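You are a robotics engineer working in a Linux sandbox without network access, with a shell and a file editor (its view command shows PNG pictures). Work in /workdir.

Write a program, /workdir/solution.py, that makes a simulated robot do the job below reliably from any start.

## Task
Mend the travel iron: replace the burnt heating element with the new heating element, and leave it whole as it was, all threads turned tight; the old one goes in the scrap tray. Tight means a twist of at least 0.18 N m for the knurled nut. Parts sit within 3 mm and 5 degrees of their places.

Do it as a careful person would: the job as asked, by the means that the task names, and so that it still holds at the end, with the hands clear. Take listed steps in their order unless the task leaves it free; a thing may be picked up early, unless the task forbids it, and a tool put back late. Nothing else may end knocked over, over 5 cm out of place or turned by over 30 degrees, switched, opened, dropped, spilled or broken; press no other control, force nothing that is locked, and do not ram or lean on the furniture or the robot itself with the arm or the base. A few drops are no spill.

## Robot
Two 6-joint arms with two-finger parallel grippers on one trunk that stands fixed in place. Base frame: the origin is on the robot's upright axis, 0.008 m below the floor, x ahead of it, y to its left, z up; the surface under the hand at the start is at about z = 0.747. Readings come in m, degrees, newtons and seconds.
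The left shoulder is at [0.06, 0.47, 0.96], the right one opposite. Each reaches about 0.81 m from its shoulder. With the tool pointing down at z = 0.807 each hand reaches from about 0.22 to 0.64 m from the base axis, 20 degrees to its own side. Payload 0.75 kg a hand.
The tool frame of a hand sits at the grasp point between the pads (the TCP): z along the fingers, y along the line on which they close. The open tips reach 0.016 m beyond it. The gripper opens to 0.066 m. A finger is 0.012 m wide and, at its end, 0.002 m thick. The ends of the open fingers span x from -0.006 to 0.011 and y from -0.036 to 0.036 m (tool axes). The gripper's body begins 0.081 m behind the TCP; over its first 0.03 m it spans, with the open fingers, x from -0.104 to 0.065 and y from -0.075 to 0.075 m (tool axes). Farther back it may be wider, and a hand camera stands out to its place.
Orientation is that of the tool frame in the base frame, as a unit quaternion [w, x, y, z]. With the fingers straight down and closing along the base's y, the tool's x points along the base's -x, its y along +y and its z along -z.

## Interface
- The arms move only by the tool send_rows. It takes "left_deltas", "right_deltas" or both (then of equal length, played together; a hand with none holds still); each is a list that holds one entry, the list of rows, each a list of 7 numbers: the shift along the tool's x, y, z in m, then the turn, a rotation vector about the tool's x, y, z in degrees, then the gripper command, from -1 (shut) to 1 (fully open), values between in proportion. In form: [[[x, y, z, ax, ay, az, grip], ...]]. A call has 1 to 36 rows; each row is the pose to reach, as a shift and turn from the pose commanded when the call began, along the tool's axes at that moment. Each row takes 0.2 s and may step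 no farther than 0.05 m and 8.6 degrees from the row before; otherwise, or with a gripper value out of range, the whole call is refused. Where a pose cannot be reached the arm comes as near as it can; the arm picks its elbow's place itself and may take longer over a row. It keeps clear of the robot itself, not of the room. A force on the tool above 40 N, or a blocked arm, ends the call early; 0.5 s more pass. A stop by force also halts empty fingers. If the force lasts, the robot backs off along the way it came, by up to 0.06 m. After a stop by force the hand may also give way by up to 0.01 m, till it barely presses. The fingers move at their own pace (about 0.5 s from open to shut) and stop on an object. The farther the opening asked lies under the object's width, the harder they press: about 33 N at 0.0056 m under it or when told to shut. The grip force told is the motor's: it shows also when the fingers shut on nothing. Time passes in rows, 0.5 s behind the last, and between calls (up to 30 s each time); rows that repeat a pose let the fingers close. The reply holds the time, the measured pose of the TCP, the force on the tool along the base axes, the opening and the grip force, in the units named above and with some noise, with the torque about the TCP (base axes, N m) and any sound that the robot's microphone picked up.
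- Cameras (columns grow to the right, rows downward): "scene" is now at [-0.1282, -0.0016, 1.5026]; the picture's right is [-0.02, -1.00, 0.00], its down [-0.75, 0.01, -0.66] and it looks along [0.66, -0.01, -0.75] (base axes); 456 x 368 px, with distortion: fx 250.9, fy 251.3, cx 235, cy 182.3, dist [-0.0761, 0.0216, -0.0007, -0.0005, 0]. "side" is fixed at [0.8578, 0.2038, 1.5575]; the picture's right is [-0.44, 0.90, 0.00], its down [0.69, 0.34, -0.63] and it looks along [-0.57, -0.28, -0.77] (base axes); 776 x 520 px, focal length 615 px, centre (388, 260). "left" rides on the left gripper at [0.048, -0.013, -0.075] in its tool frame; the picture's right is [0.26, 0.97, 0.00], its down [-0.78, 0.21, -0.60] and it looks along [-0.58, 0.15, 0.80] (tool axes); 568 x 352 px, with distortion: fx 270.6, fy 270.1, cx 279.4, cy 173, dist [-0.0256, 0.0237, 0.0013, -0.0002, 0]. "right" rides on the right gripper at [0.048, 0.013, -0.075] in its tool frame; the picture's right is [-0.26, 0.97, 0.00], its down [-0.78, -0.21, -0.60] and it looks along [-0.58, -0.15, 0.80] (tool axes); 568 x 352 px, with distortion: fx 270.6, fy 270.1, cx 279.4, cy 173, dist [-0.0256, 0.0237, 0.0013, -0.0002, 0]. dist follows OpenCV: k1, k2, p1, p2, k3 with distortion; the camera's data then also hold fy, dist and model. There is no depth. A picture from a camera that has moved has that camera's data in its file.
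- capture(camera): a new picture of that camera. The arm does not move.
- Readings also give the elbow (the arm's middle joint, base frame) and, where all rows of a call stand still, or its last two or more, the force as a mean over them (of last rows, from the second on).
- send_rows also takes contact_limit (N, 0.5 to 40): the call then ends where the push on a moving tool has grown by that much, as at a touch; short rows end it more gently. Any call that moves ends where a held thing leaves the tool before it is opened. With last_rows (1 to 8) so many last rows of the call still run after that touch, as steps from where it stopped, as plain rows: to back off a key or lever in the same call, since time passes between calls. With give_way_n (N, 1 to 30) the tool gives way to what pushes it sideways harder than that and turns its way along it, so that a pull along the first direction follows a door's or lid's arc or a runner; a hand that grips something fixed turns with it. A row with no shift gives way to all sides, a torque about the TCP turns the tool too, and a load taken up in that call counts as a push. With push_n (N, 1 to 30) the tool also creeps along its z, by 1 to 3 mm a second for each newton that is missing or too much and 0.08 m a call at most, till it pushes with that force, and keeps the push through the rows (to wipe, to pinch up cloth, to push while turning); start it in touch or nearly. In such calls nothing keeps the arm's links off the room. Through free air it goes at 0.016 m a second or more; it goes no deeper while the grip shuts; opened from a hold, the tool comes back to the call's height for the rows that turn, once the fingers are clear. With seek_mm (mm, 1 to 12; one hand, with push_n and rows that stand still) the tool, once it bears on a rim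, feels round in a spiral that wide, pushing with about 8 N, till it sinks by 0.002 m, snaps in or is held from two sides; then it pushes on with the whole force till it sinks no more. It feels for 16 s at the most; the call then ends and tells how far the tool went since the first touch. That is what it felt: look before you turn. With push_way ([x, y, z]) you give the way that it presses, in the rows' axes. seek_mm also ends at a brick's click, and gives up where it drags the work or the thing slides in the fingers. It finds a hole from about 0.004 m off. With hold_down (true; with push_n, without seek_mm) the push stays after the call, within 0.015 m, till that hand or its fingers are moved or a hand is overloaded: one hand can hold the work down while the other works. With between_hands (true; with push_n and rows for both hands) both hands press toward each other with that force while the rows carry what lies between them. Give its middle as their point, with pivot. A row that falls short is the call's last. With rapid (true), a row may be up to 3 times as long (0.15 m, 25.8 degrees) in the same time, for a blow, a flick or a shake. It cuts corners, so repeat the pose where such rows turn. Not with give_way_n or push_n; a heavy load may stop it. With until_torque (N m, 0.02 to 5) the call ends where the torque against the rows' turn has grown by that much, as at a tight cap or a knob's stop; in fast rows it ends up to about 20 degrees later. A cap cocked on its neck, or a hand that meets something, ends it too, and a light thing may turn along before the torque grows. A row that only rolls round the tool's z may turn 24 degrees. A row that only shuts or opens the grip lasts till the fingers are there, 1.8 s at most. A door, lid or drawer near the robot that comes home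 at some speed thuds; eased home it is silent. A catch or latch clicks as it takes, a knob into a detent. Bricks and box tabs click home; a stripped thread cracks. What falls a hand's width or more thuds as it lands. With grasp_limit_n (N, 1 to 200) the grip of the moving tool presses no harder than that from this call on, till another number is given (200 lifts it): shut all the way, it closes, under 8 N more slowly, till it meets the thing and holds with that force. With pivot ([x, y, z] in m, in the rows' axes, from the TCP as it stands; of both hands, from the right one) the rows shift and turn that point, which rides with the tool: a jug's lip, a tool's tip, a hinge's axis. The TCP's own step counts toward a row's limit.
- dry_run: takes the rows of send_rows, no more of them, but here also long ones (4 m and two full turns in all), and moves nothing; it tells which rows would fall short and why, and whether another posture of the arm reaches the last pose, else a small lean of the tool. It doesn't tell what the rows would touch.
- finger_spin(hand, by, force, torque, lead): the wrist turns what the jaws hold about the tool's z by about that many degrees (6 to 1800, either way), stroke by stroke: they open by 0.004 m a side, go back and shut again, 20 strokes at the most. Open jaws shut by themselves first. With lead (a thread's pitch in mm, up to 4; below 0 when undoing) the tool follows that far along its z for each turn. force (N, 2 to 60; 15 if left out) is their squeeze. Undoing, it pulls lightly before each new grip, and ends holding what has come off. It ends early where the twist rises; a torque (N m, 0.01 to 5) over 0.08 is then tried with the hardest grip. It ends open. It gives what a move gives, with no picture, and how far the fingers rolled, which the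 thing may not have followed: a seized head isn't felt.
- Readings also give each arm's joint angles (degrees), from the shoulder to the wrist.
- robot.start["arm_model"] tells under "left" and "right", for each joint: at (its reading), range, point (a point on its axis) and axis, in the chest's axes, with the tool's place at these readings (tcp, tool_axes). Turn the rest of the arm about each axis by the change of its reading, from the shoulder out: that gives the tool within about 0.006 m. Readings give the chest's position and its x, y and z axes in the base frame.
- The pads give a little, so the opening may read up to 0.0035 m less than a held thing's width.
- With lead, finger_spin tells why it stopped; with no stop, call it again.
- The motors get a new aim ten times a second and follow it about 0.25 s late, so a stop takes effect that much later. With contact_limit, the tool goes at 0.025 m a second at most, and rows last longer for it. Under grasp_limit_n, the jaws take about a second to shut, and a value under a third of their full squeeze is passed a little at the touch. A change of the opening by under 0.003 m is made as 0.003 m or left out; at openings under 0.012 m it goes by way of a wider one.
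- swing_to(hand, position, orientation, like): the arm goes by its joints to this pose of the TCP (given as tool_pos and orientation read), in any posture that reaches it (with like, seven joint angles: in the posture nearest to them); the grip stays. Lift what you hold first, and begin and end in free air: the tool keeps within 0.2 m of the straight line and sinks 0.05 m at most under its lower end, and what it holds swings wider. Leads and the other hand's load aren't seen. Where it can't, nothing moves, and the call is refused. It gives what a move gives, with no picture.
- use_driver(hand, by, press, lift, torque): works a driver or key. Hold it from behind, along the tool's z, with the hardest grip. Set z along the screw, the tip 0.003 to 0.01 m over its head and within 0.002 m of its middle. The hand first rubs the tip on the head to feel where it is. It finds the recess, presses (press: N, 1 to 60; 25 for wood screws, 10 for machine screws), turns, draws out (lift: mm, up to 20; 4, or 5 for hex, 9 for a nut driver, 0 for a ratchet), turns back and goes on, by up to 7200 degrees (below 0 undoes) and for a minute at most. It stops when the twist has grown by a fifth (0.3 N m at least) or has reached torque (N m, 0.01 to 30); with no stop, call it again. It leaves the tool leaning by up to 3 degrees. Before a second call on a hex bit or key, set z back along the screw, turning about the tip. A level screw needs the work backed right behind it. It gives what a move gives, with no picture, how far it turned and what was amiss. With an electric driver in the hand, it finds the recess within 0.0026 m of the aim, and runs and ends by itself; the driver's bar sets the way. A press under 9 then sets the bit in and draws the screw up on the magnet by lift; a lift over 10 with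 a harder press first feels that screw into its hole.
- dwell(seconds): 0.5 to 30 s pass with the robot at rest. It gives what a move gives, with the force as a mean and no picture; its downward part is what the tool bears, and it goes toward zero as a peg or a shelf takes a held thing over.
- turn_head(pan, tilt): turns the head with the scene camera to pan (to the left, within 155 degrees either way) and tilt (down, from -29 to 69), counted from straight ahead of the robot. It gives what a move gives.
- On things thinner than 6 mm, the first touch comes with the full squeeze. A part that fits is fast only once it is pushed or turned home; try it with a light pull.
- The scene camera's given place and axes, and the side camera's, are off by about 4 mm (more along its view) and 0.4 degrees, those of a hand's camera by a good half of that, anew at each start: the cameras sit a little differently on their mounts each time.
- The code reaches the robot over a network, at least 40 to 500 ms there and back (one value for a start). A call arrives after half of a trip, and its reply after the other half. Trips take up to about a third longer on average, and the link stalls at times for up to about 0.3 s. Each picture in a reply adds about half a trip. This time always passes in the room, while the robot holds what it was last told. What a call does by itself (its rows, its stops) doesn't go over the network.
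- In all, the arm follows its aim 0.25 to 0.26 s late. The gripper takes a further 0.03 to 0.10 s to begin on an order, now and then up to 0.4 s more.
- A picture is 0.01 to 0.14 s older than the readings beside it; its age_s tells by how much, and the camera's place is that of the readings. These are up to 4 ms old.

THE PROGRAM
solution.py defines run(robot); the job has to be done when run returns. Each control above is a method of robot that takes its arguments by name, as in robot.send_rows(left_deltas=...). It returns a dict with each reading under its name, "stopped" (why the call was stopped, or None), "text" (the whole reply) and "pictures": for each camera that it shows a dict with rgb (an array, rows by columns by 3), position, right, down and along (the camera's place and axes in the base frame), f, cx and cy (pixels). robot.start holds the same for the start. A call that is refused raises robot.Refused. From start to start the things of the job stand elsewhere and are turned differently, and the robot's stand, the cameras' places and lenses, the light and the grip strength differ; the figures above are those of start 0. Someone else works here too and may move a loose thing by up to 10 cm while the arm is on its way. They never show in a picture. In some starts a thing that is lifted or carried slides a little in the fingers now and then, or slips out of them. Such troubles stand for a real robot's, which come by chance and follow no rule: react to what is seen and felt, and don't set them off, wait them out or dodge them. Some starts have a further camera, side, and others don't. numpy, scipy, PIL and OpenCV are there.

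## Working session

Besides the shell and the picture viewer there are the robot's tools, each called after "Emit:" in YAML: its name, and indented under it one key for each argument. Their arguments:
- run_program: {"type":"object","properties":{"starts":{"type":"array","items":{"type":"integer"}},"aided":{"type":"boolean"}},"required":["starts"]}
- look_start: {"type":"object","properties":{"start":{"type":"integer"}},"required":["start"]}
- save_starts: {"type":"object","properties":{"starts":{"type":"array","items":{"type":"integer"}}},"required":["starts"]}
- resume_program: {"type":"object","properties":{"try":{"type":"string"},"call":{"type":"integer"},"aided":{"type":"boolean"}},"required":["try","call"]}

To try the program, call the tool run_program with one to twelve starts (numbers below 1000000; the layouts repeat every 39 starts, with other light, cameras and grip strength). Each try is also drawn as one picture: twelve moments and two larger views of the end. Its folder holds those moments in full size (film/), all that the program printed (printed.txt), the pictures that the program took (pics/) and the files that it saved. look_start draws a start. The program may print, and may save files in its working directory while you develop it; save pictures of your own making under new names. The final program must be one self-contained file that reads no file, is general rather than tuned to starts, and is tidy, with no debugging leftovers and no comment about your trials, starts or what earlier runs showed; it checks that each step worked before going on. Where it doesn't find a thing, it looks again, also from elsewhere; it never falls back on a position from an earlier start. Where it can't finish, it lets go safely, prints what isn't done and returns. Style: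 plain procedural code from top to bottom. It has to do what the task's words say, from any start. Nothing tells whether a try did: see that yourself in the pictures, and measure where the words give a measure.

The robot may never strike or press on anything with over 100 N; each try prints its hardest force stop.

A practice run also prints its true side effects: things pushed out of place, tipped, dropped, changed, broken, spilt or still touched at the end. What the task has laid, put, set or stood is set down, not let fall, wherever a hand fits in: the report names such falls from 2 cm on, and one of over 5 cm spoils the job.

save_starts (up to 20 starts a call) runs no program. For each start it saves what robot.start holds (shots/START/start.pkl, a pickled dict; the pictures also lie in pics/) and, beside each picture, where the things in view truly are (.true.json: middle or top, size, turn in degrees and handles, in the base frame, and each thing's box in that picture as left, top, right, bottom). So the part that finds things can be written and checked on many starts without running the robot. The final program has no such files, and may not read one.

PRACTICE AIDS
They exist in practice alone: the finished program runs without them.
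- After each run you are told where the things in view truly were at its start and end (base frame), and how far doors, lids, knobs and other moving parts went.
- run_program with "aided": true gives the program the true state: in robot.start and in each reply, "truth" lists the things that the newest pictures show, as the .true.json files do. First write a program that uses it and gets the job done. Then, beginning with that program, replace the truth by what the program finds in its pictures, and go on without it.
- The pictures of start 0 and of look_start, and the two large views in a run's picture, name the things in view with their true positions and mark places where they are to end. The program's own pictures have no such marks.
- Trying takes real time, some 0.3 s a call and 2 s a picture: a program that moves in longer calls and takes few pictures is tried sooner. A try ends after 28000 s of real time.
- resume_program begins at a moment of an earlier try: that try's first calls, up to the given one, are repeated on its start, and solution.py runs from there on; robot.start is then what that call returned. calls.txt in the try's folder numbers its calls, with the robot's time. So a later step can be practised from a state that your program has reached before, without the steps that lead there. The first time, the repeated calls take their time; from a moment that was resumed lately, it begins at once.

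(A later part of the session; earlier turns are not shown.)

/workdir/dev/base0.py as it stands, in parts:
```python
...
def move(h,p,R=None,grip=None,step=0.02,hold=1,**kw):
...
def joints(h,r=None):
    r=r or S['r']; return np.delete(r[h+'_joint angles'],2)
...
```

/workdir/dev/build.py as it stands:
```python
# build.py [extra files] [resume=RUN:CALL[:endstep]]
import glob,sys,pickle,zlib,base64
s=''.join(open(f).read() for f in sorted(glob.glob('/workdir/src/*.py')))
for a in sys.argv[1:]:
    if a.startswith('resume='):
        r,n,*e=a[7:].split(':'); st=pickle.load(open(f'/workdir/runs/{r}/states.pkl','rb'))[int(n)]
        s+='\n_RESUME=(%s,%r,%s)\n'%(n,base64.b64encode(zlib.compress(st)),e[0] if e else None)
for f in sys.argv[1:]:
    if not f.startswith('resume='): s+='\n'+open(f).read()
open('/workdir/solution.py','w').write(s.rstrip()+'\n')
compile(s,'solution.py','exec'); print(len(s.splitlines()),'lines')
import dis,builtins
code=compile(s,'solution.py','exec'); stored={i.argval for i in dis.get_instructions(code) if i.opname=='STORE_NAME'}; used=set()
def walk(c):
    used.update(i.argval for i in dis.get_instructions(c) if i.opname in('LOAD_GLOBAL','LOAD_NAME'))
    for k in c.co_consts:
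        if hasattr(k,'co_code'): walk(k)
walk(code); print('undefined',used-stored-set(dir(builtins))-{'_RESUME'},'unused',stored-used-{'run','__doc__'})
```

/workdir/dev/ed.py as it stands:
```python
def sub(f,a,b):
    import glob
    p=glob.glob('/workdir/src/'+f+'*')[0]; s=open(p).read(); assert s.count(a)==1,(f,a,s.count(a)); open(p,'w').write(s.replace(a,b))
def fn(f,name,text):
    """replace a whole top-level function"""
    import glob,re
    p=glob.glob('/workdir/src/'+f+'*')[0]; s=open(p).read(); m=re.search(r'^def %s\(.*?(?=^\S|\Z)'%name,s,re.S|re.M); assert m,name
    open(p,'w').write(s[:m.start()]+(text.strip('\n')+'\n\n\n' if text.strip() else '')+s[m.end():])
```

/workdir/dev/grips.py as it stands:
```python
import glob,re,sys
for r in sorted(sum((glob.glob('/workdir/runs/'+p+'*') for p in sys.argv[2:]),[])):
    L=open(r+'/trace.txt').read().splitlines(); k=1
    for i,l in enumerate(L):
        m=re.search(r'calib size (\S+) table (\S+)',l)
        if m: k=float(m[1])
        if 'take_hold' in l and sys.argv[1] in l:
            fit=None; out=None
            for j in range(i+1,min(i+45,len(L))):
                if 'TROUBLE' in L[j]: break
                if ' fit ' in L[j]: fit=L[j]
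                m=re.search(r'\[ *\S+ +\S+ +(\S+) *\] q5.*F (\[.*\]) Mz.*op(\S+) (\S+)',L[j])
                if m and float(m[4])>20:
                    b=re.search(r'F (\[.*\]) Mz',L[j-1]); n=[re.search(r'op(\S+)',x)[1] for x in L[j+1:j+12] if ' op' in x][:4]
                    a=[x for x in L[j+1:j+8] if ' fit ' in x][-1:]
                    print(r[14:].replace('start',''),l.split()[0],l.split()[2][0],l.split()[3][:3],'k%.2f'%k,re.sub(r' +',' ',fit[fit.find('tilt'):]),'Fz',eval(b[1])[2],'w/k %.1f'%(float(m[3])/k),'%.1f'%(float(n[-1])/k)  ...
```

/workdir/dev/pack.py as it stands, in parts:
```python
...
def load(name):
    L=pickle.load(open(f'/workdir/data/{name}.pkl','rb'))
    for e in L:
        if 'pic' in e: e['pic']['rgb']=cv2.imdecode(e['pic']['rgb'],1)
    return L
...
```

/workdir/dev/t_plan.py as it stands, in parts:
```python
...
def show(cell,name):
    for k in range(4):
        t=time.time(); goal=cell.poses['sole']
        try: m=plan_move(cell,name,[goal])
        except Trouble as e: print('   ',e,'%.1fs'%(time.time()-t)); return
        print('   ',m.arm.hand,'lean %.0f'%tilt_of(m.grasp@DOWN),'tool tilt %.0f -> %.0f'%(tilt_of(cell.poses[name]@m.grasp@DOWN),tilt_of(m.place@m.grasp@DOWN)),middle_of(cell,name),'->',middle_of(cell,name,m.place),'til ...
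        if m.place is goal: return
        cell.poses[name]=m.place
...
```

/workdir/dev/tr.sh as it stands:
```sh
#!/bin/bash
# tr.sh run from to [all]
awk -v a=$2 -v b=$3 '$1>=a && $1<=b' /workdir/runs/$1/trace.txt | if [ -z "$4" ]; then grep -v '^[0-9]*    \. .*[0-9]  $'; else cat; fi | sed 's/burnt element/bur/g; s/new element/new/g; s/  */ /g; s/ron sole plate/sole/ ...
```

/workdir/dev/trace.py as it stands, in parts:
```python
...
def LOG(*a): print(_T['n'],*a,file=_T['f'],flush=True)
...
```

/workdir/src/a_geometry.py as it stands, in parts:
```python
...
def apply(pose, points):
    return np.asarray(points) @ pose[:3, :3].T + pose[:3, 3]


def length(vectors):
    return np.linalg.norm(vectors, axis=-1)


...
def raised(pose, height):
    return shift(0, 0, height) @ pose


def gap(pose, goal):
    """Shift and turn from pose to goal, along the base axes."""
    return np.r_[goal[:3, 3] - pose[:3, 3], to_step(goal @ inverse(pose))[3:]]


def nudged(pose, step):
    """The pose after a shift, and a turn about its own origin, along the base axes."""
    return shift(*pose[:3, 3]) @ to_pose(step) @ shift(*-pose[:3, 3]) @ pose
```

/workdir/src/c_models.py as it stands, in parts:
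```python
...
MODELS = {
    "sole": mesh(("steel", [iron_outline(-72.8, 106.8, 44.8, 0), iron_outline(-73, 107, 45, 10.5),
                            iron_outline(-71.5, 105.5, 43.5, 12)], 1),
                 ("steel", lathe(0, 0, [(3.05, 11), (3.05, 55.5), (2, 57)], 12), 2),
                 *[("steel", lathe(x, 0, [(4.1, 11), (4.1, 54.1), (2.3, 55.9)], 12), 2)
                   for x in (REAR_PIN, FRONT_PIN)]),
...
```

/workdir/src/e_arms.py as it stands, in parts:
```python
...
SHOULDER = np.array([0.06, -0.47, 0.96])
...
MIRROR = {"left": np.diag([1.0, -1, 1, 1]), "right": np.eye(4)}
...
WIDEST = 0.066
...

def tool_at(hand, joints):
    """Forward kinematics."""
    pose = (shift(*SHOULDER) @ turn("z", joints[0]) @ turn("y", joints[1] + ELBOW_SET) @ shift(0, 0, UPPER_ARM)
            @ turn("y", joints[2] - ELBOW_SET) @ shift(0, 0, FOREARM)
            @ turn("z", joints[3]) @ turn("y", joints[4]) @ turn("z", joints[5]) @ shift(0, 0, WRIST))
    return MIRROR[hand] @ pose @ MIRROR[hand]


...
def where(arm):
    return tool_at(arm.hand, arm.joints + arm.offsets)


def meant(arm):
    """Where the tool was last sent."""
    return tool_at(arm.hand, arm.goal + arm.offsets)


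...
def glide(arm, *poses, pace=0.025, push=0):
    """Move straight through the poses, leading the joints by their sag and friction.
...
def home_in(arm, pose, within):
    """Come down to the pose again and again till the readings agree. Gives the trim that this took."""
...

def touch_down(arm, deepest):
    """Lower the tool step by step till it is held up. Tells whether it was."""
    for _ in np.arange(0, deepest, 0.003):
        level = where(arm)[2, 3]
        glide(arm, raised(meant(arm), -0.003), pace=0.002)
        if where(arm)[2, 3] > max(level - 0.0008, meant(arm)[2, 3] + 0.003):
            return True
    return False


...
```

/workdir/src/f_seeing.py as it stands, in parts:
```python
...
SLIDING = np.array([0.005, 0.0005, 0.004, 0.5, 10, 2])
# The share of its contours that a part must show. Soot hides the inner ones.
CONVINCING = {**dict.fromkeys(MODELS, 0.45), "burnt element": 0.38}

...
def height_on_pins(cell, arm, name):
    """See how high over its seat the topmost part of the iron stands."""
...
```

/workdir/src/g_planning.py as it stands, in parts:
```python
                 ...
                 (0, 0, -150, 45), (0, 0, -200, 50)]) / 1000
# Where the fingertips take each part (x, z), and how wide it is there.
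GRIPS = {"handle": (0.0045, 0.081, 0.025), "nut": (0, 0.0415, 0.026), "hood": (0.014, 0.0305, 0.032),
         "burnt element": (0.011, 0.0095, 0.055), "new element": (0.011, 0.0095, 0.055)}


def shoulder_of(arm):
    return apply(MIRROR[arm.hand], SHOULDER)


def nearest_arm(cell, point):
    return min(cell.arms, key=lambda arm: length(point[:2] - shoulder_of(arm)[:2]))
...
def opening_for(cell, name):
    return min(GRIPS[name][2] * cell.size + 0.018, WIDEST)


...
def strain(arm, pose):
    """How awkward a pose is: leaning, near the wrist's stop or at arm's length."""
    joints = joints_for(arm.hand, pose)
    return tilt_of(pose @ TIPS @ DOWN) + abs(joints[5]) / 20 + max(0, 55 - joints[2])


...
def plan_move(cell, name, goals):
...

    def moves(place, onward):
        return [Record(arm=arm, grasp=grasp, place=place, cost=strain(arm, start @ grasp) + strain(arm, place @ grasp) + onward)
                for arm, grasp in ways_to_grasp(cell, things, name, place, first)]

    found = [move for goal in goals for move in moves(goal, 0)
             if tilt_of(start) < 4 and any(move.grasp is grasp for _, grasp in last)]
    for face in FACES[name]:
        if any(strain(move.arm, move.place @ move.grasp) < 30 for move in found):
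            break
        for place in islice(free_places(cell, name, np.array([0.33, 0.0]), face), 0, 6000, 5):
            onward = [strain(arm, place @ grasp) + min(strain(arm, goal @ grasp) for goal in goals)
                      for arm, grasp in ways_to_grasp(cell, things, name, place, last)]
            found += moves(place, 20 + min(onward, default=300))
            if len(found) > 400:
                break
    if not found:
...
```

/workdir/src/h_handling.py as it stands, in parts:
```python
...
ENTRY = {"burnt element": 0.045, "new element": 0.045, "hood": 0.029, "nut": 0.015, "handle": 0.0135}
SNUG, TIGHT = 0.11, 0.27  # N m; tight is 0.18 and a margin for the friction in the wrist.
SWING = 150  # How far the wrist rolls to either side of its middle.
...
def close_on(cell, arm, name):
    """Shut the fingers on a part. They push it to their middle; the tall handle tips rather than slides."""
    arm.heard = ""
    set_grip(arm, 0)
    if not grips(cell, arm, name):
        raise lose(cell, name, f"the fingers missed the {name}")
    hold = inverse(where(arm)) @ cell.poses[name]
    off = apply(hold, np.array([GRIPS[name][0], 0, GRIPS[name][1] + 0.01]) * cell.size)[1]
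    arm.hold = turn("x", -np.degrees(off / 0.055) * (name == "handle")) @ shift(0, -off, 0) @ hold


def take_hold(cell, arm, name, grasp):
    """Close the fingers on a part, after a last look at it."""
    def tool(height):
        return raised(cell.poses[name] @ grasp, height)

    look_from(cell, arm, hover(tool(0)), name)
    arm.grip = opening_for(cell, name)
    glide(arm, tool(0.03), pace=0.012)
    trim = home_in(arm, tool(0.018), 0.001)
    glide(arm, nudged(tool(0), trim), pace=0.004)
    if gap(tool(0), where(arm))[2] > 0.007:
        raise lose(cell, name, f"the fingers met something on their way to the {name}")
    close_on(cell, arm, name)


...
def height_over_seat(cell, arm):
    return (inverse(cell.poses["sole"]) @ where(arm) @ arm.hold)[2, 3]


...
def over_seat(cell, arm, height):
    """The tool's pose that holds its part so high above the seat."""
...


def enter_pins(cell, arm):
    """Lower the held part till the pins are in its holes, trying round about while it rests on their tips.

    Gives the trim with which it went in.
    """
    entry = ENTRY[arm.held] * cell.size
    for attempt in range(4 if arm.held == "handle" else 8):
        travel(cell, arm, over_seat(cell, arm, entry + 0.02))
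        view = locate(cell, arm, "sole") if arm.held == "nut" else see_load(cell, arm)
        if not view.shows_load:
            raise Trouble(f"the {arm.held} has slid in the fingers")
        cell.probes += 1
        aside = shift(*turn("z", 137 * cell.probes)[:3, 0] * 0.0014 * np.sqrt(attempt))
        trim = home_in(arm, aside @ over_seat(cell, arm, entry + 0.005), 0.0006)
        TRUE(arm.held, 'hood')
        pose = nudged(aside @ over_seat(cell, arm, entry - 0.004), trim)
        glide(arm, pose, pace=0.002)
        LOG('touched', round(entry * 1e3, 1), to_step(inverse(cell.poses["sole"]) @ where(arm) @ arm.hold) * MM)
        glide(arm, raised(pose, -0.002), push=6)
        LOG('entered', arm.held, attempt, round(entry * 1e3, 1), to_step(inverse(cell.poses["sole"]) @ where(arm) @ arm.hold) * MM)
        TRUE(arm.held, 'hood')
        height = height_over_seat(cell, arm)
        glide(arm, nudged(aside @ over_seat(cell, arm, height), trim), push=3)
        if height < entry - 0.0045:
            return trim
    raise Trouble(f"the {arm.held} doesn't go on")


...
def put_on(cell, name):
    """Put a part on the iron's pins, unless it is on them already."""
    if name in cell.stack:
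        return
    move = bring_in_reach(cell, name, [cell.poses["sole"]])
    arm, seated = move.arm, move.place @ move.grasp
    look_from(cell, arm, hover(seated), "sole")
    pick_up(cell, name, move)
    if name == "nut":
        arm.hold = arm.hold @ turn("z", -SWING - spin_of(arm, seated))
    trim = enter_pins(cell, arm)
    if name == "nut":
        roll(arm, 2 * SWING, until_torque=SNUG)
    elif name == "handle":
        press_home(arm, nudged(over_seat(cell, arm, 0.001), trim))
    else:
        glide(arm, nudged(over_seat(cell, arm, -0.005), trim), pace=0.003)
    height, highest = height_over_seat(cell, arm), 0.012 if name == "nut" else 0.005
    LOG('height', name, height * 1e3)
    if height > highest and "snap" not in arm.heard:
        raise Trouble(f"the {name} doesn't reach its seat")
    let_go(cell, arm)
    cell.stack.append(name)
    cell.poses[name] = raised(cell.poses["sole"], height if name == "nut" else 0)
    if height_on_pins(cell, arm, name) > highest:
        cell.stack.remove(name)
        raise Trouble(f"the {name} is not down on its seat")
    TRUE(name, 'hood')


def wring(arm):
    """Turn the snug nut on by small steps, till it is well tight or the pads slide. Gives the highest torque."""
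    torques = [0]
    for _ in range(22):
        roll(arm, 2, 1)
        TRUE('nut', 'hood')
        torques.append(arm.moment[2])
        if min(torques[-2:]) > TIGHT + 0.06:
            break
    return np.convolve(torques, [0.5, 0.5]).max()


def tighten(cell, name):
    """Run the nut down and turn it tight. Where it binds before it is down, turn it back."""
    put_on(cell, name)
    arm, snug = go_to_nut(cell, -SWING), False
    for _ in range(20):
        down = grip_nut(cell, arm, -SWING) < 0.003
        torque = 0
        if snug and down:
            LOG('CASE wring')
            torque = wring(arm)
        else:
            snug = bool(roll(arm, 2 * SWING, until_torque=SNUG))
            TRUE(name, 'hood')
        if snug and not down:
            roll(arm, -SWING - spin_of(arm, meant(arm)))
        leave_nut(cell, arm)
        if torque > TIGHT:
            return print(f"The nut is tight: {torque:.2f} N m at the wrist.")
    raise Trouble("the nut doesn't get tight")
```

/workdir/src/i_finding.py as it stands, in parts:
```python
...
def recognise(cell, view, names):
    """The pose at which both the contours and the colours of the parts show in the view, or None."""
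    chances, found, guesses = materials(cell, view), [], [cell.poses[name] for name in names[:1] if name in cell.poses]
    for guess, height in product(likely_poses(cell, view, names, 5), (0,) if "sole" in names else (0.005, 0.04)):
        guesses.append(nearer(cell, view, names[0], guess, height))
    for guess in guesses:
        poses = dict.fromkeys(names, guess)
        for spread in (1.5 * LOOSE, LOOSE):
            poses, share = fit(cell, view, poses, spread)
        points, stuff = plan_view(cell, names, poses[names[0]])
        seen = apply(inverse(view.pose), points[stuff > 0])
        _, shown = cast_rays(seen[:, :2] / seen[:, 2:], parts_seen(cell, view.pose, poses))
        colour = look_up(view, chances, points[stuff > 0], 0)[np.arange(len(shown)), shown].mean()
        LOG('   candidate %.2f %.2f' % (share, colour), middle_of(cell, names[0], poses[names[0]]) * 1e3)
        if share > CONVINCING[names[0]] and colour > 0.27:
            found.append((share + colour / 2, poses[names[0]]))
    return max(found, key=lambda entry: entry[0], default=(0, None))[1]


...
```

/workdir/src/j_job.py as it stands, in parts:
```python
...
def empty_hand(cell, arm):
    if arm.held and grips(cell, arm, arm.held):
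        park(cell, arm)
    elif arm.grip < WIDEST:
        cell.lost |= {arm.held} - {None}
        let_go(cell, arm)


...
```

```bash
cd /workdir && dev/tr.sh 034_start19 340 353 | grep -v cand | tail -4| cut -c1-125; dev/tr.sh 034_start19 358 378 | grep -v cand | grep fit | uniq -w 11| cut -c1-125; dev/tr.sh 034_start28 300 309 | tail -7| cut -c1-125; python3 dev/grips.py element 034 | cut -c1-110; python3 - <<'E'
import pickle
for r,a,b in(('19',320,370),('28',305,330)):
    for i,e in enumerate(pickle.load(open(f'/workdir/runs/034_start{r}/log.pkl','rb'))):
        if a<=e['n']<=b: print(r,i,e['n'],[(t['centre'],t['yaw'],t['tilt']) for t in e['truth'] if 'new' in t['name']])
E
```

```text
353 fit 52 new 0.65 [ 0. -0. -0. -0. 0. -0.] tilt0.4 ERR [-4.7 -1. -0. ] -0 t0
353 fit 52 new 0.65 [ 0. -0. -0.1 -0. -0. -0. ] tilt0.4 ERR [-4.7 -1. -0. ] -0 t0
353 fit 52 new 0.65 [ 0. -0. -0.1 -0.1 -0. -0. ] tilt0.4 ERR [-4.7 -1. -0. ] -0 t0
353 fit 52 new 0.66 [ 2.3 0.2 -0.6 0.2 0.1 -0.1] tilt0.2 ERR [-4.8 -0.7 0.5] -0 t0
369 fit 54 new 0.56 [ 2.7 0.7 -9.1 -2.3 -7.6 0.2] tilt4.0 ERR [-3.7 -0.7 -9.9] -0 t0
372 fit 55 new 0.64 [-5.1 -0.1 13.6 4.1 3.5 0.6] tilt0.4 ERR [-7.5 -0.8 0.8] 0 t0
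306 take_hold right new 
309 fit 45 new 0.68 [ 1. 0.2 1.3 -0.8 -0. 0. ] tilt1.2 ERR [1. 4. 3.4] 1 t1
309 fit 45 new 0.68 [ 9.5 10.4 -10.7 -0.8 -0. 0. ] tilt1.2 ERR [1. 4. 3.4] 1 t1
309 fit 45 new 0.68 [ 17.9 20.6 -22.6 -0.9 0. -0. ] tilt1.3 ERR [1. 3.9 3.5] 1 t1
309 fit 45 new 0.69 [-0. -0. 0. 0. 0. -0.] tilt1.2 ERR [1. 4. 3.4] 1 t1
309 fit 45 new 0.68 [ 0. 0. -0. 0. -0. 0.] tilt1.2 ERR [1. 4. 3.4] 1 t1
309 fit 45 new 0.68 [ 0. 0. -0.1 0.1 -0. 0. ] tilt1.2 ERR [1. 4. 3.4] 1 t1
034_19 271 l bur k0.93 tilt0.1 ERR [-6.4 0.6 1.6] -0 t0 Fz 6.7 w/k 55.0 55.0 [ 0.4 0.8 0.1 0. -0.4 0.3]
034_19 293 r new k0.93 tilt1.5 ERR [-8.7 -0.1 0.9] -0 t1 Fz 4.2 w/k 55.0 55.0 [-0.6 0.3 0. 0.1 0.2 -0.1]
034_19 323 l new k0.93 tilt0.2 ERR [-5.2 -1. 0.8] 0 t0 Fz 3.7 w/k 0.0 71.2 
034_19 349 l new k0.93 tilt0.2 ERR [-4.8 -0.7 0.5] -0 t0 Fz 10.3 w/k 43.5 71.2 
034_19 369 r new k0.93 tilt0.1 ERR [-7.6 -0.8 1. ] 0 t0 Fz 10.1 w/k 55.7 55.7 [-0.4 0.4 -1.1 -2.6 -0.2 0.3]
034_19 397 l new k0.93 tilt0.2 ERR [-5.9 -1. 0.7] -0 t0 Fz 7.9 w/k 55.0 55.0 [-0.1 -0.4 0.4 -0.5 0. -0.5]
034_20 288 l bur k1.05 tilt0.3 ERR [ 4.2 -0.3 2.7] -0 t0 Fz 9.9 w/k 54.9 54.9 [-0.4 0.5 -0. 0.2 0.1 0.2]
034_20 323 l bur k1.05 tilt0.1 ERR [ 5.6 -0.5 2.2] -0 t0 Fz 12.2 w/k 55.2 55.2 [ 0.7 0.6 -0.1 -0.2 0.1 0.1]
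034_20 356 l bur k1.05 tilt0.1 ERR [ 5.3 -0.5 2.2] -1 t0 Fz 10.5 w/k 55.2 55.2 [ 1.1 0.8 0.1 -0. -0. 0.4]
034_20 389 l bur k1.05 tilt0.1 ERR [ 5.5 -0.8 2.3] -0 t0 Fz 15.4 w/k 54.9 54.9 [ 1.6 1.2 -0.4 0.2 -0.1 -0.1]
034_20 421 l bur k1.05 tilt0.1 ERR [ 5.5 -0.6 2.3] -1 t0 Fz 13.0 w/k 54.9 54.9 [ 1.2 0.9 0. 0.1 0. -0. ]
034_20 454 l bur k1.05 tilt0.1 ERR [ 5.6 -0.8 2.3] -0 t0 Fz 13.3 w/k 54.9 54.9 [ 1.3 1. 0. -0.1 -0.2 -0.2]
034_20 480 r new k1.05 tilt1.2 ERR [ 2.9 -1.9 1.9] -0 t1 Fz 3.0 w/k 55.2 55.2 [-0.3 0.2 0. 0.1 -0.4 -0.2]
034_20 513 l new k1.05 tilt0.2 ERR [ 2.6 -2.5 3.1] -1 t0 Fz 11.3 w/k 55.2 55.2 [ 0.1 -0.3 1.1 -0.5 0.3 0.3]
034_21 281 l bur k1.07 tilt0.0 ERR [ 7. -5.3 1.2] -0 t0 Fz 8.1 w/k 55.2 55.2 [-0. -0. 0.9 -0.3 -0.2 0.6]
034_21 312 r new k1.07 tilt0.9 ERR [ 1.5 -4.4 1. ] -0 t1 Fz 4.2 w/k 54.8 54.8 [-0. 0.1 0.8 -0.1 -0.1 -0.7]
034_21 346 r new k1.07 tilt0.1 ERR [ 3. -5.5 0.9] -1 t0 Fz 5.5 w/k 55.0 55.0 [0. 0. 0.5 0.3 0.2 0.1]
034_21 375 l new k1.07 tilt0.2 ERR [ 5.4 -4.2 1.1] -1 t0 Fz 12.8 w/k 55.2 55.2 [-0.1 -0.2 0.2 0.1 -0. 0.1]
034_22 273 l bur k0.93 tilt0.2 ERR [ 3.4 -1.9 0.3] -1 t0 Fz 5.8 w/k 49.7 49.7 [ 8.3 0.6 -1. -0.9 8.3 1. ]
034_22 306 r new k0.93 tilt2.0 ERR [1.7 0.1 1.7] -1 t2 Fz 4.2 w/k 55.4 55.4 [ 0.1 -0. -0.1 0. -0.1 0.1]
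034_23 263 l bur k0.95 tilt0.0 ERR [-1.2 -1.1 0.7] 0 t0 Fz 10.6 w/k 55.1 55.1 [ 0. 0.7 0.1 -0. 0.2 -0.1]
034_23 285 r new k0.95 tilt13.1 ERR [-1.7 -1.1 0.8] 1 t14 Fz 4.7 w/k 55.8 55.8 [-0.1 0.1 0.5 -0.1 -0.5 -0.1]
034_23 331 l new k0.95 tilt0.1 ERR [-1.8 -1.2 0.8] 1 t0 Fz 10.7 w/k 55.1 55.1 [ 0. 0. -0. -0.1 0. -0.1]
034_24 265 l bur k0.99 tilt0.1 ERR [-5.1 0.1 1.1] -0 t0 Fz 10.6 w/k 55.3 54.5 [ 1.2 1.6 0.6 -0.4 -0.1 0.7]
034_24 295 r new k0.99 tilt0.8 ERR [-6.7 -1.3 0.7] 1 t2 Fz 3.0 w/k 55.3 54.2 [ 0.6 -0.5 0.8 -0.2 -0.3 -0.3]
034_24 351 l new k0.99 tilt0.2 ERR [-8.1 -0.9 -0. ] 0 t0 Fz 7.7 w/k 55.5 55.5 [ 0.2 -0.2 0.4 0.2 0.3 0.3]
034_25 293 r bur k1.01 tilt0.2 ERR [ 3. 2.1 -0.3] 0 t0 Fz 11.1 w/k 55.3 55.3 [ 0.1 -0.6 -0.1 0.4 0.2 -0.4]
034_25 315 l bur k1.01 tilt0.0 ERR [ 4.1 2.7 -0.6] 1 t0 Fz 6.3 w/k 55.3 55.3 [-1. -6. -1.3 2.2 -0.8 0.4]
034_25 352 r new k1.01 tilt1.9 ERR [ 6.4 0.5 -1.9] 1 t0 Fz 4.1 w/k 55.3 55.3 [-0. -0. 0.4 -0.1 0.5 -0.1]
034_26 264 l bur k0.95 tilt0.1 ERR [ 0.7 -2.1 1.3] -0 t0 Fz 6.7 w/k 55.1 55.1 [ 0.5 -0. 0.1 -0.4 0.6 1. ]
034_26 287 r new k0.95 tilt1.6 ERR [ 1.6 -0.1 0.3] 0 t1 Fz 7.2 w/k 55.1 55.1 [ 0.4 1.6 -2.3 2. -1.9 -0.7]
034_26 317 l new k0.95 tilt0.2 ERR [ 0.1 -3. 0.6] -0 t0 Fz 9.8 w/k 55.1 55.1 [ 0.3 -0.2 2.1 -0.2 0.7 0.3]
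034_27 267 r bur k1.00 tilt0.2 ERR [-4. 1.7 0.3] -0 t0 Fz 9.7 w/k 55.1 55.1 [ 0.4 1.2 1.1 -0.4 0.2 0.3]
034_27 289 l bur k1.00 tilt0.1 ERR [-3.7 2.2 1.3] -0 t0 Fz 9.1 w/k 55.1 55.1 [-0.1 -0.2 0.5 -0. 0. 0.2]
034_27 320 r new k1.00 tilt0.7 ERR [-0. 0.7 1.8] 1 t1 Fz 3.5 w/k 55.1 55.1 [ 0.1 0.1 -0.2 -0. 0. 0. ]
034_28 276 l bur k0.93 tilt0.0 ERR [-1.8 0.5 3.6] 1 t0 Fz 10.8 w/k 55.3 55.3 [ 0. 0.4 1.2 -1. 0.1 0.3]
034_28 306 r new k0.93 tilt1.2 ERR [1. 4. 3.4] 1 t1 Fz 10.0 w/k 45.0 71.0 
034_28 327 r new k0.93 tilt1.0 ERR [0.6 3.4 3.2] 1 t1 Fz 3.3 w/k 55.3 55.3 [-0. -0.1 0.1 0.1 -0. 0. ]
034_28 360 r new k0.93 tilt0.1 ERR [0.3 3.8 2.7] 0 t0 Fz 16.7 w/k 48.7 46.0 [ 1.1 -6. -2. 2.2 -0.6 -0.3]
19 47 323 [([0.306, -0.013, 0.748], 100.0, 0)]
19 48 327 [([0.306, -0.013, 0.748], 100.0, 0)]
19 49 340 [([0.334, -0.09, 0.748], 98.0, 0)]
19 50 343 [([0.334, -0.09, 0.748], 98.0, 0)]
19 51 349 [([0.334, -0.09, 0.748], 98.0, 0)]
19 52 353 [([0.334, -0.09, 0.748], 98.0, 0)]
19 53 366 [([0.344, -0.121, 0.748], 99.0, 0)]
19 54 369 [([0.344, -0.121, 0.748], 99.0, 0)]
28 44 306 [([0.433, -0.071, 0.765], -122.0, 1)]
28 45 309 [([0.433, -0.071, 0.765], -122.0, 1)]
28 46 321 [([0.445, -0.044, 0.765], -118.0, 1)]
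28 47 324 [([0.445, -0.044, 0.765], -118.0, 1)]
28 48 327 [([0.445, -0.044, 0.765], -118.0, 1)]
28 49 330 [([0.445, -0.044, 0.765], -118.0, 1)]
```

```bash
cd /workdir && dev/tr.sh 034_start22 276 290 all | grep -v swing | cut -c1-125 | head -16; echo; dev/tr.sh 034_start28 364 381 all | grep -v swing| cut -c1-125 | tail -16; echo; awk '/STEP/{printf "%s:%s ",$3,$1}' runs/034_start23/trace.txt; echo; grep "on pins nut\|pull" runs/034_start23/trace.txt | awk '{printf "%s:%.1f ",$1,$NF}'
```

```text
276 fit 39 sole+bur 0.63 [-2.2 -3.3 0.3 -0. 0. 0.1] tilt0.2 ERR [ 3.4 -1.9 0.3] -1 t0
277 . l t673 [356.7 -46.7 799.2] q5 70.7 F [-8.8, 17.8, 0.5] Mz -0.02 op65.5 0.2 
278 . l t675 [357.2 -47. 784.3] q5 71.1 F [4.1, -7.9, 2.7] Mz 0.04 op65.5 0.0 
279 . l t678 [357. -44.6 787.8] q5 71.3 F [-5.8, 12.3, 2.6] Mz 0.03 op65.5 0.1 
280 . l t680 [357.7 -48.7 788.2] q5 71.3 F [-6.6, 13.7, 1.2] Mz -0.02 op65.5 0.0 
280 home_in miss [-0. 1. 0.1 0.1 -0. -0.3] trim [ 0.7 -2.2 3.4 -0.4 -0.2 -0.1] q [ 64. 63. 38.5 -11.9 76.4 71.4]
281 . l t682 [358.1 -49.3 774.5] q5 71.5 F [2.8, -4.2, 5.8] Mz 0.06 op65.8 0.9 
282 . l t684 [348. -56.1 774.2] q5 71.6 F [-3.8, 2.9, 6.5] Mz 0.07 op46.3 32.8 
282 lift left bur
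283 . l t687 [355.1 -50.8 827.5] q5 69.8 F [6.3, -13.3, -5.1] Mz 0.01 op46.3 32.6 
284 fit 40 bur 0.19 [ 0.3 1.6 0.1 0.4 0.1 -1.6] tilt1.1 ERR [-4.7 -1.7 2.2] -3 t8
284 fit 40 bur 0.55 [ 8.3 0.6 -1. -0.9 8.3 1. ] tilt8.3 ERR [ 3.3 -2.7 1.2] -1 t8
284 set_down left 
285 . l t694 [401.3 45.8 848.7] q5 -10.2 F [12.4, -14.8, -3.6] Mz -0.02 op46.3 32.2 
286 . l t701 [443.9 140.7 822.6] q5 -93.3 F [2.5, -2.4, 2.6] Mz -0.1 op46.3 32.7 
287 . l t702 [444.4 140.3 793.5] q5 -95.0 F [2.6, -1.7, 3.4] Mz -0.11 op46.3 33.5 

372 . r t861 [298.6 117.3 835.5] q5 1.6 F [-0.3, -0.5, 1.8] Mz 0.0 op42.6 32.1 
374 fit 57 new 0.63 [-0. -0.1 -0.1 -0.1 0. 0.1] tilt0.7 ERR [-1.9 1.9 2.6] 0 t1
374 fit 57 new 0.63 [ 0.1 -0. -0.2 0.1 0.3 0.1] tilt0.6 ERR [-1.9 1.9 2.5] 0 t1
375 . r t864 [298.4 116.4 819.9] q5 1.6 F [0.3, -1.1, 2.8] Mz -0.02 op42.6 31.8 
376 . r t866 [299.1 117.7 822.7] q5 1.5 F [0.8, 0.6, 2.7] Mz -0.04 op42.6 32.1 
377 . r t868 [296.4 118.1 822.7] q5 1.6 F [0.3, 0.9, 1.1] Mz 0.0 op42.4 32.2 
378 . r t870 [297.9 117.5 821.5] q5 1.5 F [-0.7, -0.1, 2.1] Mz 0.04 op42.4 31.8 
378 home_in miss [ 0.3 0.3 1.3 0.2 0.2 -0.3] trim [ 0.1 0.9 2.3 0.3 -0.2 0.1] q [68.3 49.1 62.8 -1.6 41.4 1.5]
378 true eating element [0.305, 0.133, 0.808] -113.0 0 [0.802, 0.815]
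378 true avel iron hood [0.525, 0.329, 0.762] 100.0 0 [0.746, 0.778]
379 . r t872 [298. 118.2 816.2] q5 1.5 F [-1.2, -1.7, 4.2] Mz 0.01 op42.4 31.7 
379 touched 41.7 [-0.4 -0.3 40.1 0.2 0.1 0.2]
380 . r t874 [296.6 113.5 799.6] q5 1.8 F [1.5, 3.0, -0.1] Mz 0.03 op0.0 25.6 STOP stopped in row 3 (right hand): the held th
380 TROUBLE stopped in row 3 (right hand): the held thing left the tool; the commanded pose is now the measured one
380 recover 
381 . r t875 [296.5 113.5 799.6] q5 1.8 F [0.9, 2.2, -0.9] Mz -0.01 op19.9 0.1 

0:0 1:12 2:80 3:96 4:132 5:233 6:255 7:285 7:328 8:362 9:398 10:433 11:746 
96:0.0 140:0.4 151:1.1 162:1.7 173:2.5 184:3.3 195:4.1 206:4.8 219:6.8 433:4.4 441:4.9 453:4.4 465:3.7 475:2.9 487:2.3 496:1.7 529:0.7 562:1.4 594:1.2 626:1.4 658:1.1 692:0.9 723:0.8 
```

```bash
cd /workdir && dev/tr.sh 034_start23 487 503 all | grep -v "swing\|avel\|fit" | cut -c1-150; dev/tr.sh 034_start23 503 746 all | grep -o "Mz [-0-9.]* op2" | awk '{printf "%d ",$2*100}'; echo; for p in handle nut hood; do python3 dev/grips.py $p 033 034 | grep -o "Fz.*w/k [0-9.]*" | awk '{printf "%s(%d) ",$4,$2}'; echo; done; for r in runs/034*; do grep "torque grew" $r/trace.txt | awk '{printf "%s ",$1}'; echo -n "wr:"; grep CASE $r/trace.txt | awk '{printf "%s ",$1}'; echo; done
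```

```text
487 on pins nut 2.264640977351795
488 . l t1138 [449.4 41.6 791.9] q5 151.8 F [0.2, 1.4, 2.9] Mz 0.05 op43.0 0.0 
488 home_in miss [-0.1 -0.2 0.5 -0. -0.2 -0.1] trim [0. 0. 0. 0. 0. 0.] q [ 49.2 59.2 44.5 -4.3 76.6 151.9]
489 . l t1139 [449.1 42.1 790.2] q5 151.8 F [5.6, -6.9, 7.2] Mz 0.05 op23.1 33.3 
490 . l t1140 [449.1 42.1 790.2] q5 151.8 F [-9.5, 9.3, 7.0] Mz 0.01 op23.1 33.0 
491 . l t1148 [448.4 36.1 789.6] q5 -68.3 F [0.8, -0.7, 2.1] Mz -0.03 op23.1 33.7 STOP stopped in row 28 (left hand): the torque grew by the amount as
491 true knurled nut [0.451, 0.044, 0.783] -172.0 0 [0.777, 0.789]
492 . l t1149 [448.3 36.4 789.6] q5 -67.9 F [-9.2, 10.1, -0.4] Mz -0.01 op42.3 0.1 
493 . l t1150 [448.8 36.6 807. ] q5 -67.7 F [0.9, -2.2, -5.7] Mz -0.01 op42.3 0.1 
495 . l t1154 [449.5 35.8 811.3] q5 151.5 F [11.5, -12.9, -3.6] Mz 0.04 op42.3 0.1 
496 on pins nut 1.7089383620115806
497 . l t1156 [447.3 43.9 788.8] q5 151.8 F [-9.5, 10.0, 2.4] Mz 0.03 op42.3 0.1 
498 . l t1158 [450.7 39.5 795.7] q5 151.4 F [-1.7, 1.5, 3.1] Mz 0.01 op42.3 0.0 
499 . l t1161 [449.4 41.7 792.3] q5 152.1 F [-0.6, 2.3, 2.7] Mz -0.02 op42.3 0.1 
499 home_in miss [-0.2 -0.3 0.1 0.2 0.3 -0.1] trim [ 0.7 -0.9 1. -0.2 -0.3 0.1] q [ 49.2 58.7 45.5 -4.5 75.7 152. ]
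500 . l t1162 [449.4 41.8 792.3] q5 152.1 F [-3.2, 3.2, 2.7] Mz 0.01 op23.4 33.3 
501 . l t1163 [449.5 41.8 792.2] q5 152.1 F [-2.3, 2.5, 7.9] Mz 0.0 op23.4 32.9 
501 CASE wring
502 . l t1165 [449.7 41.7 792.2] q5 150.5 F [-11.0, 10.6, 10.2] Mz 0.05 op23.4 32.8 
502 true knurled nut [0.451, 0.044, 0.783] -174.0 0 [0.777, 0.789]
503 . l t1166 [449.8 41.7 792.1] q5 148.5 F [-11.3, 12.0, 9.3] Mz 0.01 op23.4 33.4 
503 true knurled nut [0.451, 0.044, 0.783] -176.0 0 [0.777, 0.789]
1 13 4 5 11 7 8 7 2 8 6 9 6 9 3 7 6 10 8 10 6 -1 -1 -2 7 11 10 6 9 10 7 11 6 8 10 13 6 15 9 7 8 5 6 8 8 8 13 2 2 8 6 9 8 9 7 9 6 10 7 8 9 12 12 12 12 13 10 7 12 8 10 7 -5 4 1 6 7 7 8 1 8 6 1 3 7 11 1 4 5 6 8 0 4 -1 3 8 1 1 1 4 4 7 7 7 2 6 5 10 2 8 6 9 1 7 6 8 8 9 8 8 9 10 3 0 6 5 6 7 7 2 8 8 4 5 9 5 1 10 3 1 8 13 6 5 9 2 6 0 -1 5 9 10 6 3 7 5 12 5 10 15 19 20 26 25 24 26 28 25 28 17 11 14 -3 0 10 9 4 -5 5 14 28 32 33 38 42 12 
21.1(3) 21.4(3) 21.4(2) 21.8(3) 21.6(3) 21.4(3) 21.0(3) 21.3(3) 21.2(3) 21.2(2) 22.1(2) 21.1(3) 21.4(3) 21.0(3) 21.9(4) 21.2(3) 20.9(3) 21.6(2) 20.7(3) 21.2(3) 21.4(3) 21.4(2) 21.2(4) 21.9(3) 
24.7(11) 25.1(7) 24.3(3) 23.3(10) 23.2(12) 24.7(3) 24.7(6) 23.6(4) 24.5(2) 24.1(5) 25.3(5) 23.2(8) 
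31.4(9) 31.4(8) 31.4(8) 31.7(6) 31.7(7) 31.6(2) 31.6(7) 31.7(8) 31.7(7) 31.6(6) 31.6(9) 31.6(4) 31.6(4) 31.4(5) 31.4(10) 31.6(3) 31.6(5) 31.6(5) 31.6(3) 31.6(3) 
577 wr:585 
668 wr:677 709 743 775 807 
538 wr:546 
449 494 wr:504 
491 wr:501 534 566 598 630 664 695 728 
492 wr:500 
497 wr:505 
530 wr:540 
504 wr:515 
560 wr:568 Traceback (most recent call last):
  File "/workdir/dev/grips.py", line 13, in <module>
    if m and float(m[4])>20:
             ~~~~~^^^^^^
ValueError: could not convert string to float: 'the'
```

```bash
cd /workdir && cat > /tmp/e1.py <<'E'
import sys; sys.path.insert(0,'/workdir/dev')
from ed import *
fn('e','touch_down','''
def touch_down(arm, depth):
    """Lower the tool by steps till it is held up, and tell whether it was. The arm is stiffer near its shoulder."""
    reach = length((where(arm)[:3, 3] - shoulder_of(arm))[:2])
    count, free = int(depth / np.clip(0.028 * reach ** 2, 0.0012, 0.004)) + 1, arm.force[2]
    for _ in range(count):
        level = where(arm)[2, 3]
        glide(arm, raised(meant(arm), -depth / count), pace=0.0025)
        if where(arm)[2, 3] > level - depth / count / 2 and arm.force[2] > max(free, 2) + 3.5:
            return True
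    return False
''')
fn('g','shoulder_of','')
sub('e','def tool_at(','''def shoulder_of(arm):
    return apply(MIRROR[arm.hand], SHOULDER)


def tool_at(''')
sub('g','''# Where the fingertips take each part (x, z), and how wide it is there.
GRIPS = {"handle": (0.0045, 0.081, 0.025), "nut": (0, 0.0415, 0.026), "hood": (0.014, 0.0305, 0.032),
         "burnt element": (0.011, 0.0095, 0.055), "new element": (0.011, 0.0095, 0.055)}''',
'''# Where the fingertips take each part (x, z), and what the opening then reads.
GRIPS = {"handle": (0.0045, 0.081, 0.022), "nut": (0, 0.0415, 0.0245), "hood": (0.014, 0.0305, 0.0316),
         "burnt element": (0.011, 0.009, 0.0553), "new element": (0.011, 0.009, 0.0553)}''')
sub('g','cell.size + 0.018, WIDEST','cell.size + 0.02, WIDEST')
sub('g','+ max(0, 55 - joints[2])','+ 2 * max(0, 55 - joints[2])')
sub('g','if any(strain(move.arm, move.place @ move.grasp) < 30 for move in found):','if any(move.cost < 40 for move in found):')
fn('h','grips','''
def grips(cell, arm, name, within):
    return abs(arm.opening - GRIPS[name][2] * cell.size) < within
''')
sub('h','if not grips(cell, arm, name):','if not grips(cell, arm, name, 0.004):')
sub('j','grips(cell, arm, arm.held)','grips(cell, arm, arm.held, 0.014)')
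sub('h','''    trim = home_in(arm, tool(0.018), 0.001)
    glide(arm, nudged(tool(0), trim), pace=0.004)
    if gap(tool(0), where(arm))[2] > 0.007:''','''    home_in(arm, tool(0.018), 0.001)
    if touch_down(arm, 0.018) and gap(tool(0), where(arm))[2] > 0.008:''')
sub('h','''        glide(arm, raised(pose, -0.002), push=6)
''','''        if entry < 0.02:
            glide(arm, raised(pose, -0.002), push=6)
        else:
            touch_down(arm, 0.004)
''')
sub('h','''        glide(arm, nudged(aside @ over_seat(cell, arm, height), trim), push=3)
''','''        glide(arm, nudged(aside @ over_seat(cell, arm, height), trim), push=arm.push / 2)
''')
sub('h','''        glide(arm, nudged(over_seat(cell, arm, -0.005), trim), pace=0.003)
    height, highest = height_over_seat(cell, arm), 0.012 if name == "nut" else 0.005
    LOG('height', name, height * 1e3)
    if height > highest and "snap" not in arm.heard:''','''        glide(arm, nudged(over_seat(cell, arm, 0.007), trim), pace=0.003)
        touch_down(arm, 0.011)
    height = height_over_seat(cell, arm)
    LOG('height', name, height * 1e3)
    if height > 0.012:''')
sub('h','if height_on_pins(cell, arm, name) > highest:','if height_on_pins(cell, arm, name) > (0.012 if name == "nut" else 0.004):')
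sub('h','SNUG, TIGHT = 0.11, 0.27','SNUG, TIGHT = 0.12, 0.29')
sub('h','''    torques = [0]
''','''    glide(arm, meant(arm), push=7)
    torques = [0]
''')
sub('h','TIGHT + 0.06','TIGHT + 0.05')
sub('h','''            torque = wring(arm)
''','''            torque = wring(arm)
            snug = torque > SNUG + 0.04
''')
sub('h','''    for _ in range(20):
        down''','''    for _ in range(24):
        down''')
E
python3 /tmp/e1.py && python3 dev/build.py dev/trace.py; grep -h "on pins" runs/03[34]*/trace.txt | grep -v "pins nut" | awk '{a[$4]=a[$4] sprintf(" %.1f",$NF)}END{for(k in a)print k,a[k]}';  grep -h " height " runs/03[34]*/trace.txt | awk '{a[$3]=a[$3] sprintf(" %.1f",$NF)}END{for(k in a)print k,a[k]}'; dev/tr.sh 034_start24 152 163 all | grep -v swing | cut -c1-125
```

```text
1661 lines
undefined set() unused set()
new  0.8 0.4 0.2 0.4 0.8 -0.0 0.8 0.8 0.1 -0.0 0.6
hood  0.4 -0.1 -0.1 0.1 0.2 -0.1 0.1 0.6 0.0 0.5 0.2 0.0
handle  -0.0 -0.6 -0.2 -0.1 -0.7 0.5 -0.2 -0.2 0.3 -0.3 0.7 0.0
nut  3.9 2.7 5.5 5.5 4.9 6.1 3.3 3.0 4.1 5.3 5.2 3.5
new  0.6 4.2 0.4 0.3 8.3 0.9 1.8 0.7 5.3 0.7 1.5 0.8 2.9 5.1
hood  0.7 0.7 0.2 0.7 1.1 -0.1 -0.0 0.6 0.2 1.0 0.9 2.0
handle  -0.7 -1.4 -0.7 0.2 -1.7 1.0 -1.0 -1.0 -0.4 -0.5 -0.7 -0.2
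152 . l t391 [335.7 83.3 798.2] q5 -150.5 F [0.1, 0.0, 3.8] Mz -0.01 op43.5 0.2 
153 . l t393 [337. 83.3 799.8] q5 -150.9 F [2.1, -1.8, 2.5] Mz 0.05 op43.5 0.1 
153 home_in miss [-0.2 -0.1 -0.5 0.1 0.3 0.3] trim [-0.2 0.5 -0.2 0.1 0. -0.1] q [ 54. 36. 88.2 1.1 55. -150.9]
154 . l t394 [336.7 83.1 799.7] q5 -150.9 F [-0.2, 1.5, 3.2] Mz -0.02 op23.9 33.2 
155 . l t396 [336.9 83.1 799.5] q5 -150.9 F [2.6, -3.3, 12.6] Mz 0.01 op23.9 33.4 
156 . l t399 [336.9 82.4 799. ] q5 -136.7 F [3.9, -5.0, 11.8] Mz -0.07 op23.2 33.1 
157 . l t406 [339.2 84.5 799.7] q5 149.1 F [0.1, 0.4, 11.4] Mz -0.08 op23.2 33.4 
157 true avel iron hood [0.331, 0.072, 0.768] -131.0 0 [0.751, 0.785]
157 true knurled nut [0.342, 0.085, 0.789] -63.0 0 [0.783, 0.796]
158 . l t408 [339.2 84.5 799.7] q5 149.2 F [1.6, -2.7, 7.4] Mz -0.01 op23.2 32.8 
159 . l t410 [338.8 84.3 799.8] q5 149.2 F [-2.4, 3.2, -1.0] Mz 0.0 op44.3 0.0 
160 . l t411 [337.9 85.6 818.2] q5 149.6 F [0.3, -1.3, -6.2] Mz 0.0 op44.3 0.0 
162 . l t415 [339.4 84.5 821.1] q5 -151.0 F [3.5, -5.0, -3.1] Mz 0.02 op44.3 0.0 
163 fit 23 sole+bur+hood+nut 0.44 [ 0.1 -0.1 0.1 0. -0. 0.1] tilt0.1 ERR [-5.9 -1.8 1.6] -0 t0
163 TROUBLE the sole is not where it was
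163 recover 
```

```bash
cd /workdir && grep -h " fit [0-9]* sole" runs/03[0-4]*/trace.txt | sed 's/ element//' | awk '{print $5,$4}' | sort -n | head -24 | tr '\n' ';'; echo; grep -h -B1 "on pins" runs/03[34]*/trace.txt | grep " fit " | sed 's/ element//' | awk '{print $5,$4}' | sort -n | head -14 | tr '\n' ';'; dev/tr.sh 034_start23 311 318 | tail -8 | cut -c1-120;  dev/tr.sh 034_start24 330 338 | tail -7 | cut -c1-120
```

```text
0.11 sole+new+hood+nut;0.12 sole+burnt+hood+nut;0.36 sole+new+hood+nut;0.41 sole+burnt+hood+nut+handle;0.44 sole+burnt+hood+nut;0.44 sole+burnt+hood+nut+handle;0.44 sole+burnt+hood+nut+handle;0.45 sole+burnt+hood+nut;0.45 sole+burnt+hood+nut+handle;0.46 sole+burnt+hood+nut;0.46 sole+burnt+hood+nut+handle;0.46 sole+burnt+hood+nut+handle;0.46 sole+burnt+hood+nut+handle;0.46 sole+burnt+hood+nut+handle;0.46 sole+burnt+hood+nut+handle;0.47 sole+burnt+hood+nut;0.47 sole+burnt+hood+nut+handle;0.47 sole+burnt+hood+nut+handle;0.48 sole+burnt+hood+nut;0.48 sole+burnt+hood+nut+handle;0.48 sole+burnt+hood+nut+handle;0.48 sole+new+hood;0.49 sole+burnt+hood+nut+handle;0.49 sole+burnt+hood+nut+handle;
0.56 nut;0.56 nut;0.56 nut;0.56 nut;0.56 nut;0.57 nut;0.57 nut;0.57 nut;0.58 nut;0.58 nut;0.58 nut;0.58 nut;0.58 nut;0.58 nut;318 fit 48 new 0.10 [ 3.8 0.4 -7. 0.4 -6.1 3.3] tilt6.1 ERR [ -5. -56. 18.5] 3 t0
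318 fit 48 new 0.14 [ 2.9 -2.7 -9.9 -14.7 5.3 4.9] tilt15.6 ERR [ 3. -70.1 -19.7] 7 t0
318 fit 48 new 0.14 [-0.2 0.1 -3. 0.2 -0.6 -0.5] tilt10.2 ERR [ -2.8 -61.2 -1.2] -2 t0
318 fit 48 new 0.11 [ 2. -1.7 -5.7 1. -10.7 1.1] tilt16.9 ERR [ -3.1 -57.7 12.8] 3 t0
318 fit 48 new 0.12 [0.7 2.2 0. 0. 0. 3.6] tilt0.0 ERR [ 0.5 -64.7 1.3] 3 t0
318 TROUBLE the new is not where it was
318 recover 
318 search new
338 fit 51 new 0.14 [ 5.3 -0.7 2. 6.6 3.8 5.3] tilt7.2 ERR [ 65.2 -38.8 15.2] 16 t0
338 fit 51 new 0.14 [ 3.5 1.3 -2. 5.4 1.9 0.5] tilt4.7 ERR [ 68.3 -37.2 11.4] 17 t0
338 fit 51 new 0.13 [ 5.1 -3.4 12.9 -3.9 -7.9 -1.1] tilt4.2 ERR [ 82.2 -44.8 47.6] 5 t0
338 fit 51 new 0.13 [15.3 2.3 -0.1 0. -0. 17.9] tilt0.0 ERR [ 63.7 -34.2 0.5] 18 t0
338 TROUBLE the new is not where it was
338 recover 
338 search new
```

```bash
cd /workdir && cat > /tmp/e1.py <<'E'
import sys; sys.path.insert(0,'/workdir/dev')
from ed import *
sub('f','''# The share of its contours that a part must show. Soot hides the inner ones.
CONVINCING = {**dict.fromkeys(MODELS, 0.45), "burnt element": 0.38}''','''# The share of its contours that a part must show where it is expected.
CONVINCING = {**dict.fromkeys(MODELS, 0.45), "sole": 0.39, "burnt element": 0.38}''')
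sub('i','share > CONVINCING[names[0]] and','share > 0.44 and')
E
python3 /tmp/e1.py && python3 dev/build.py dev/trace.py; cp -r src old/src5
```

```text
1661 lines
undefined set() unused set()
```

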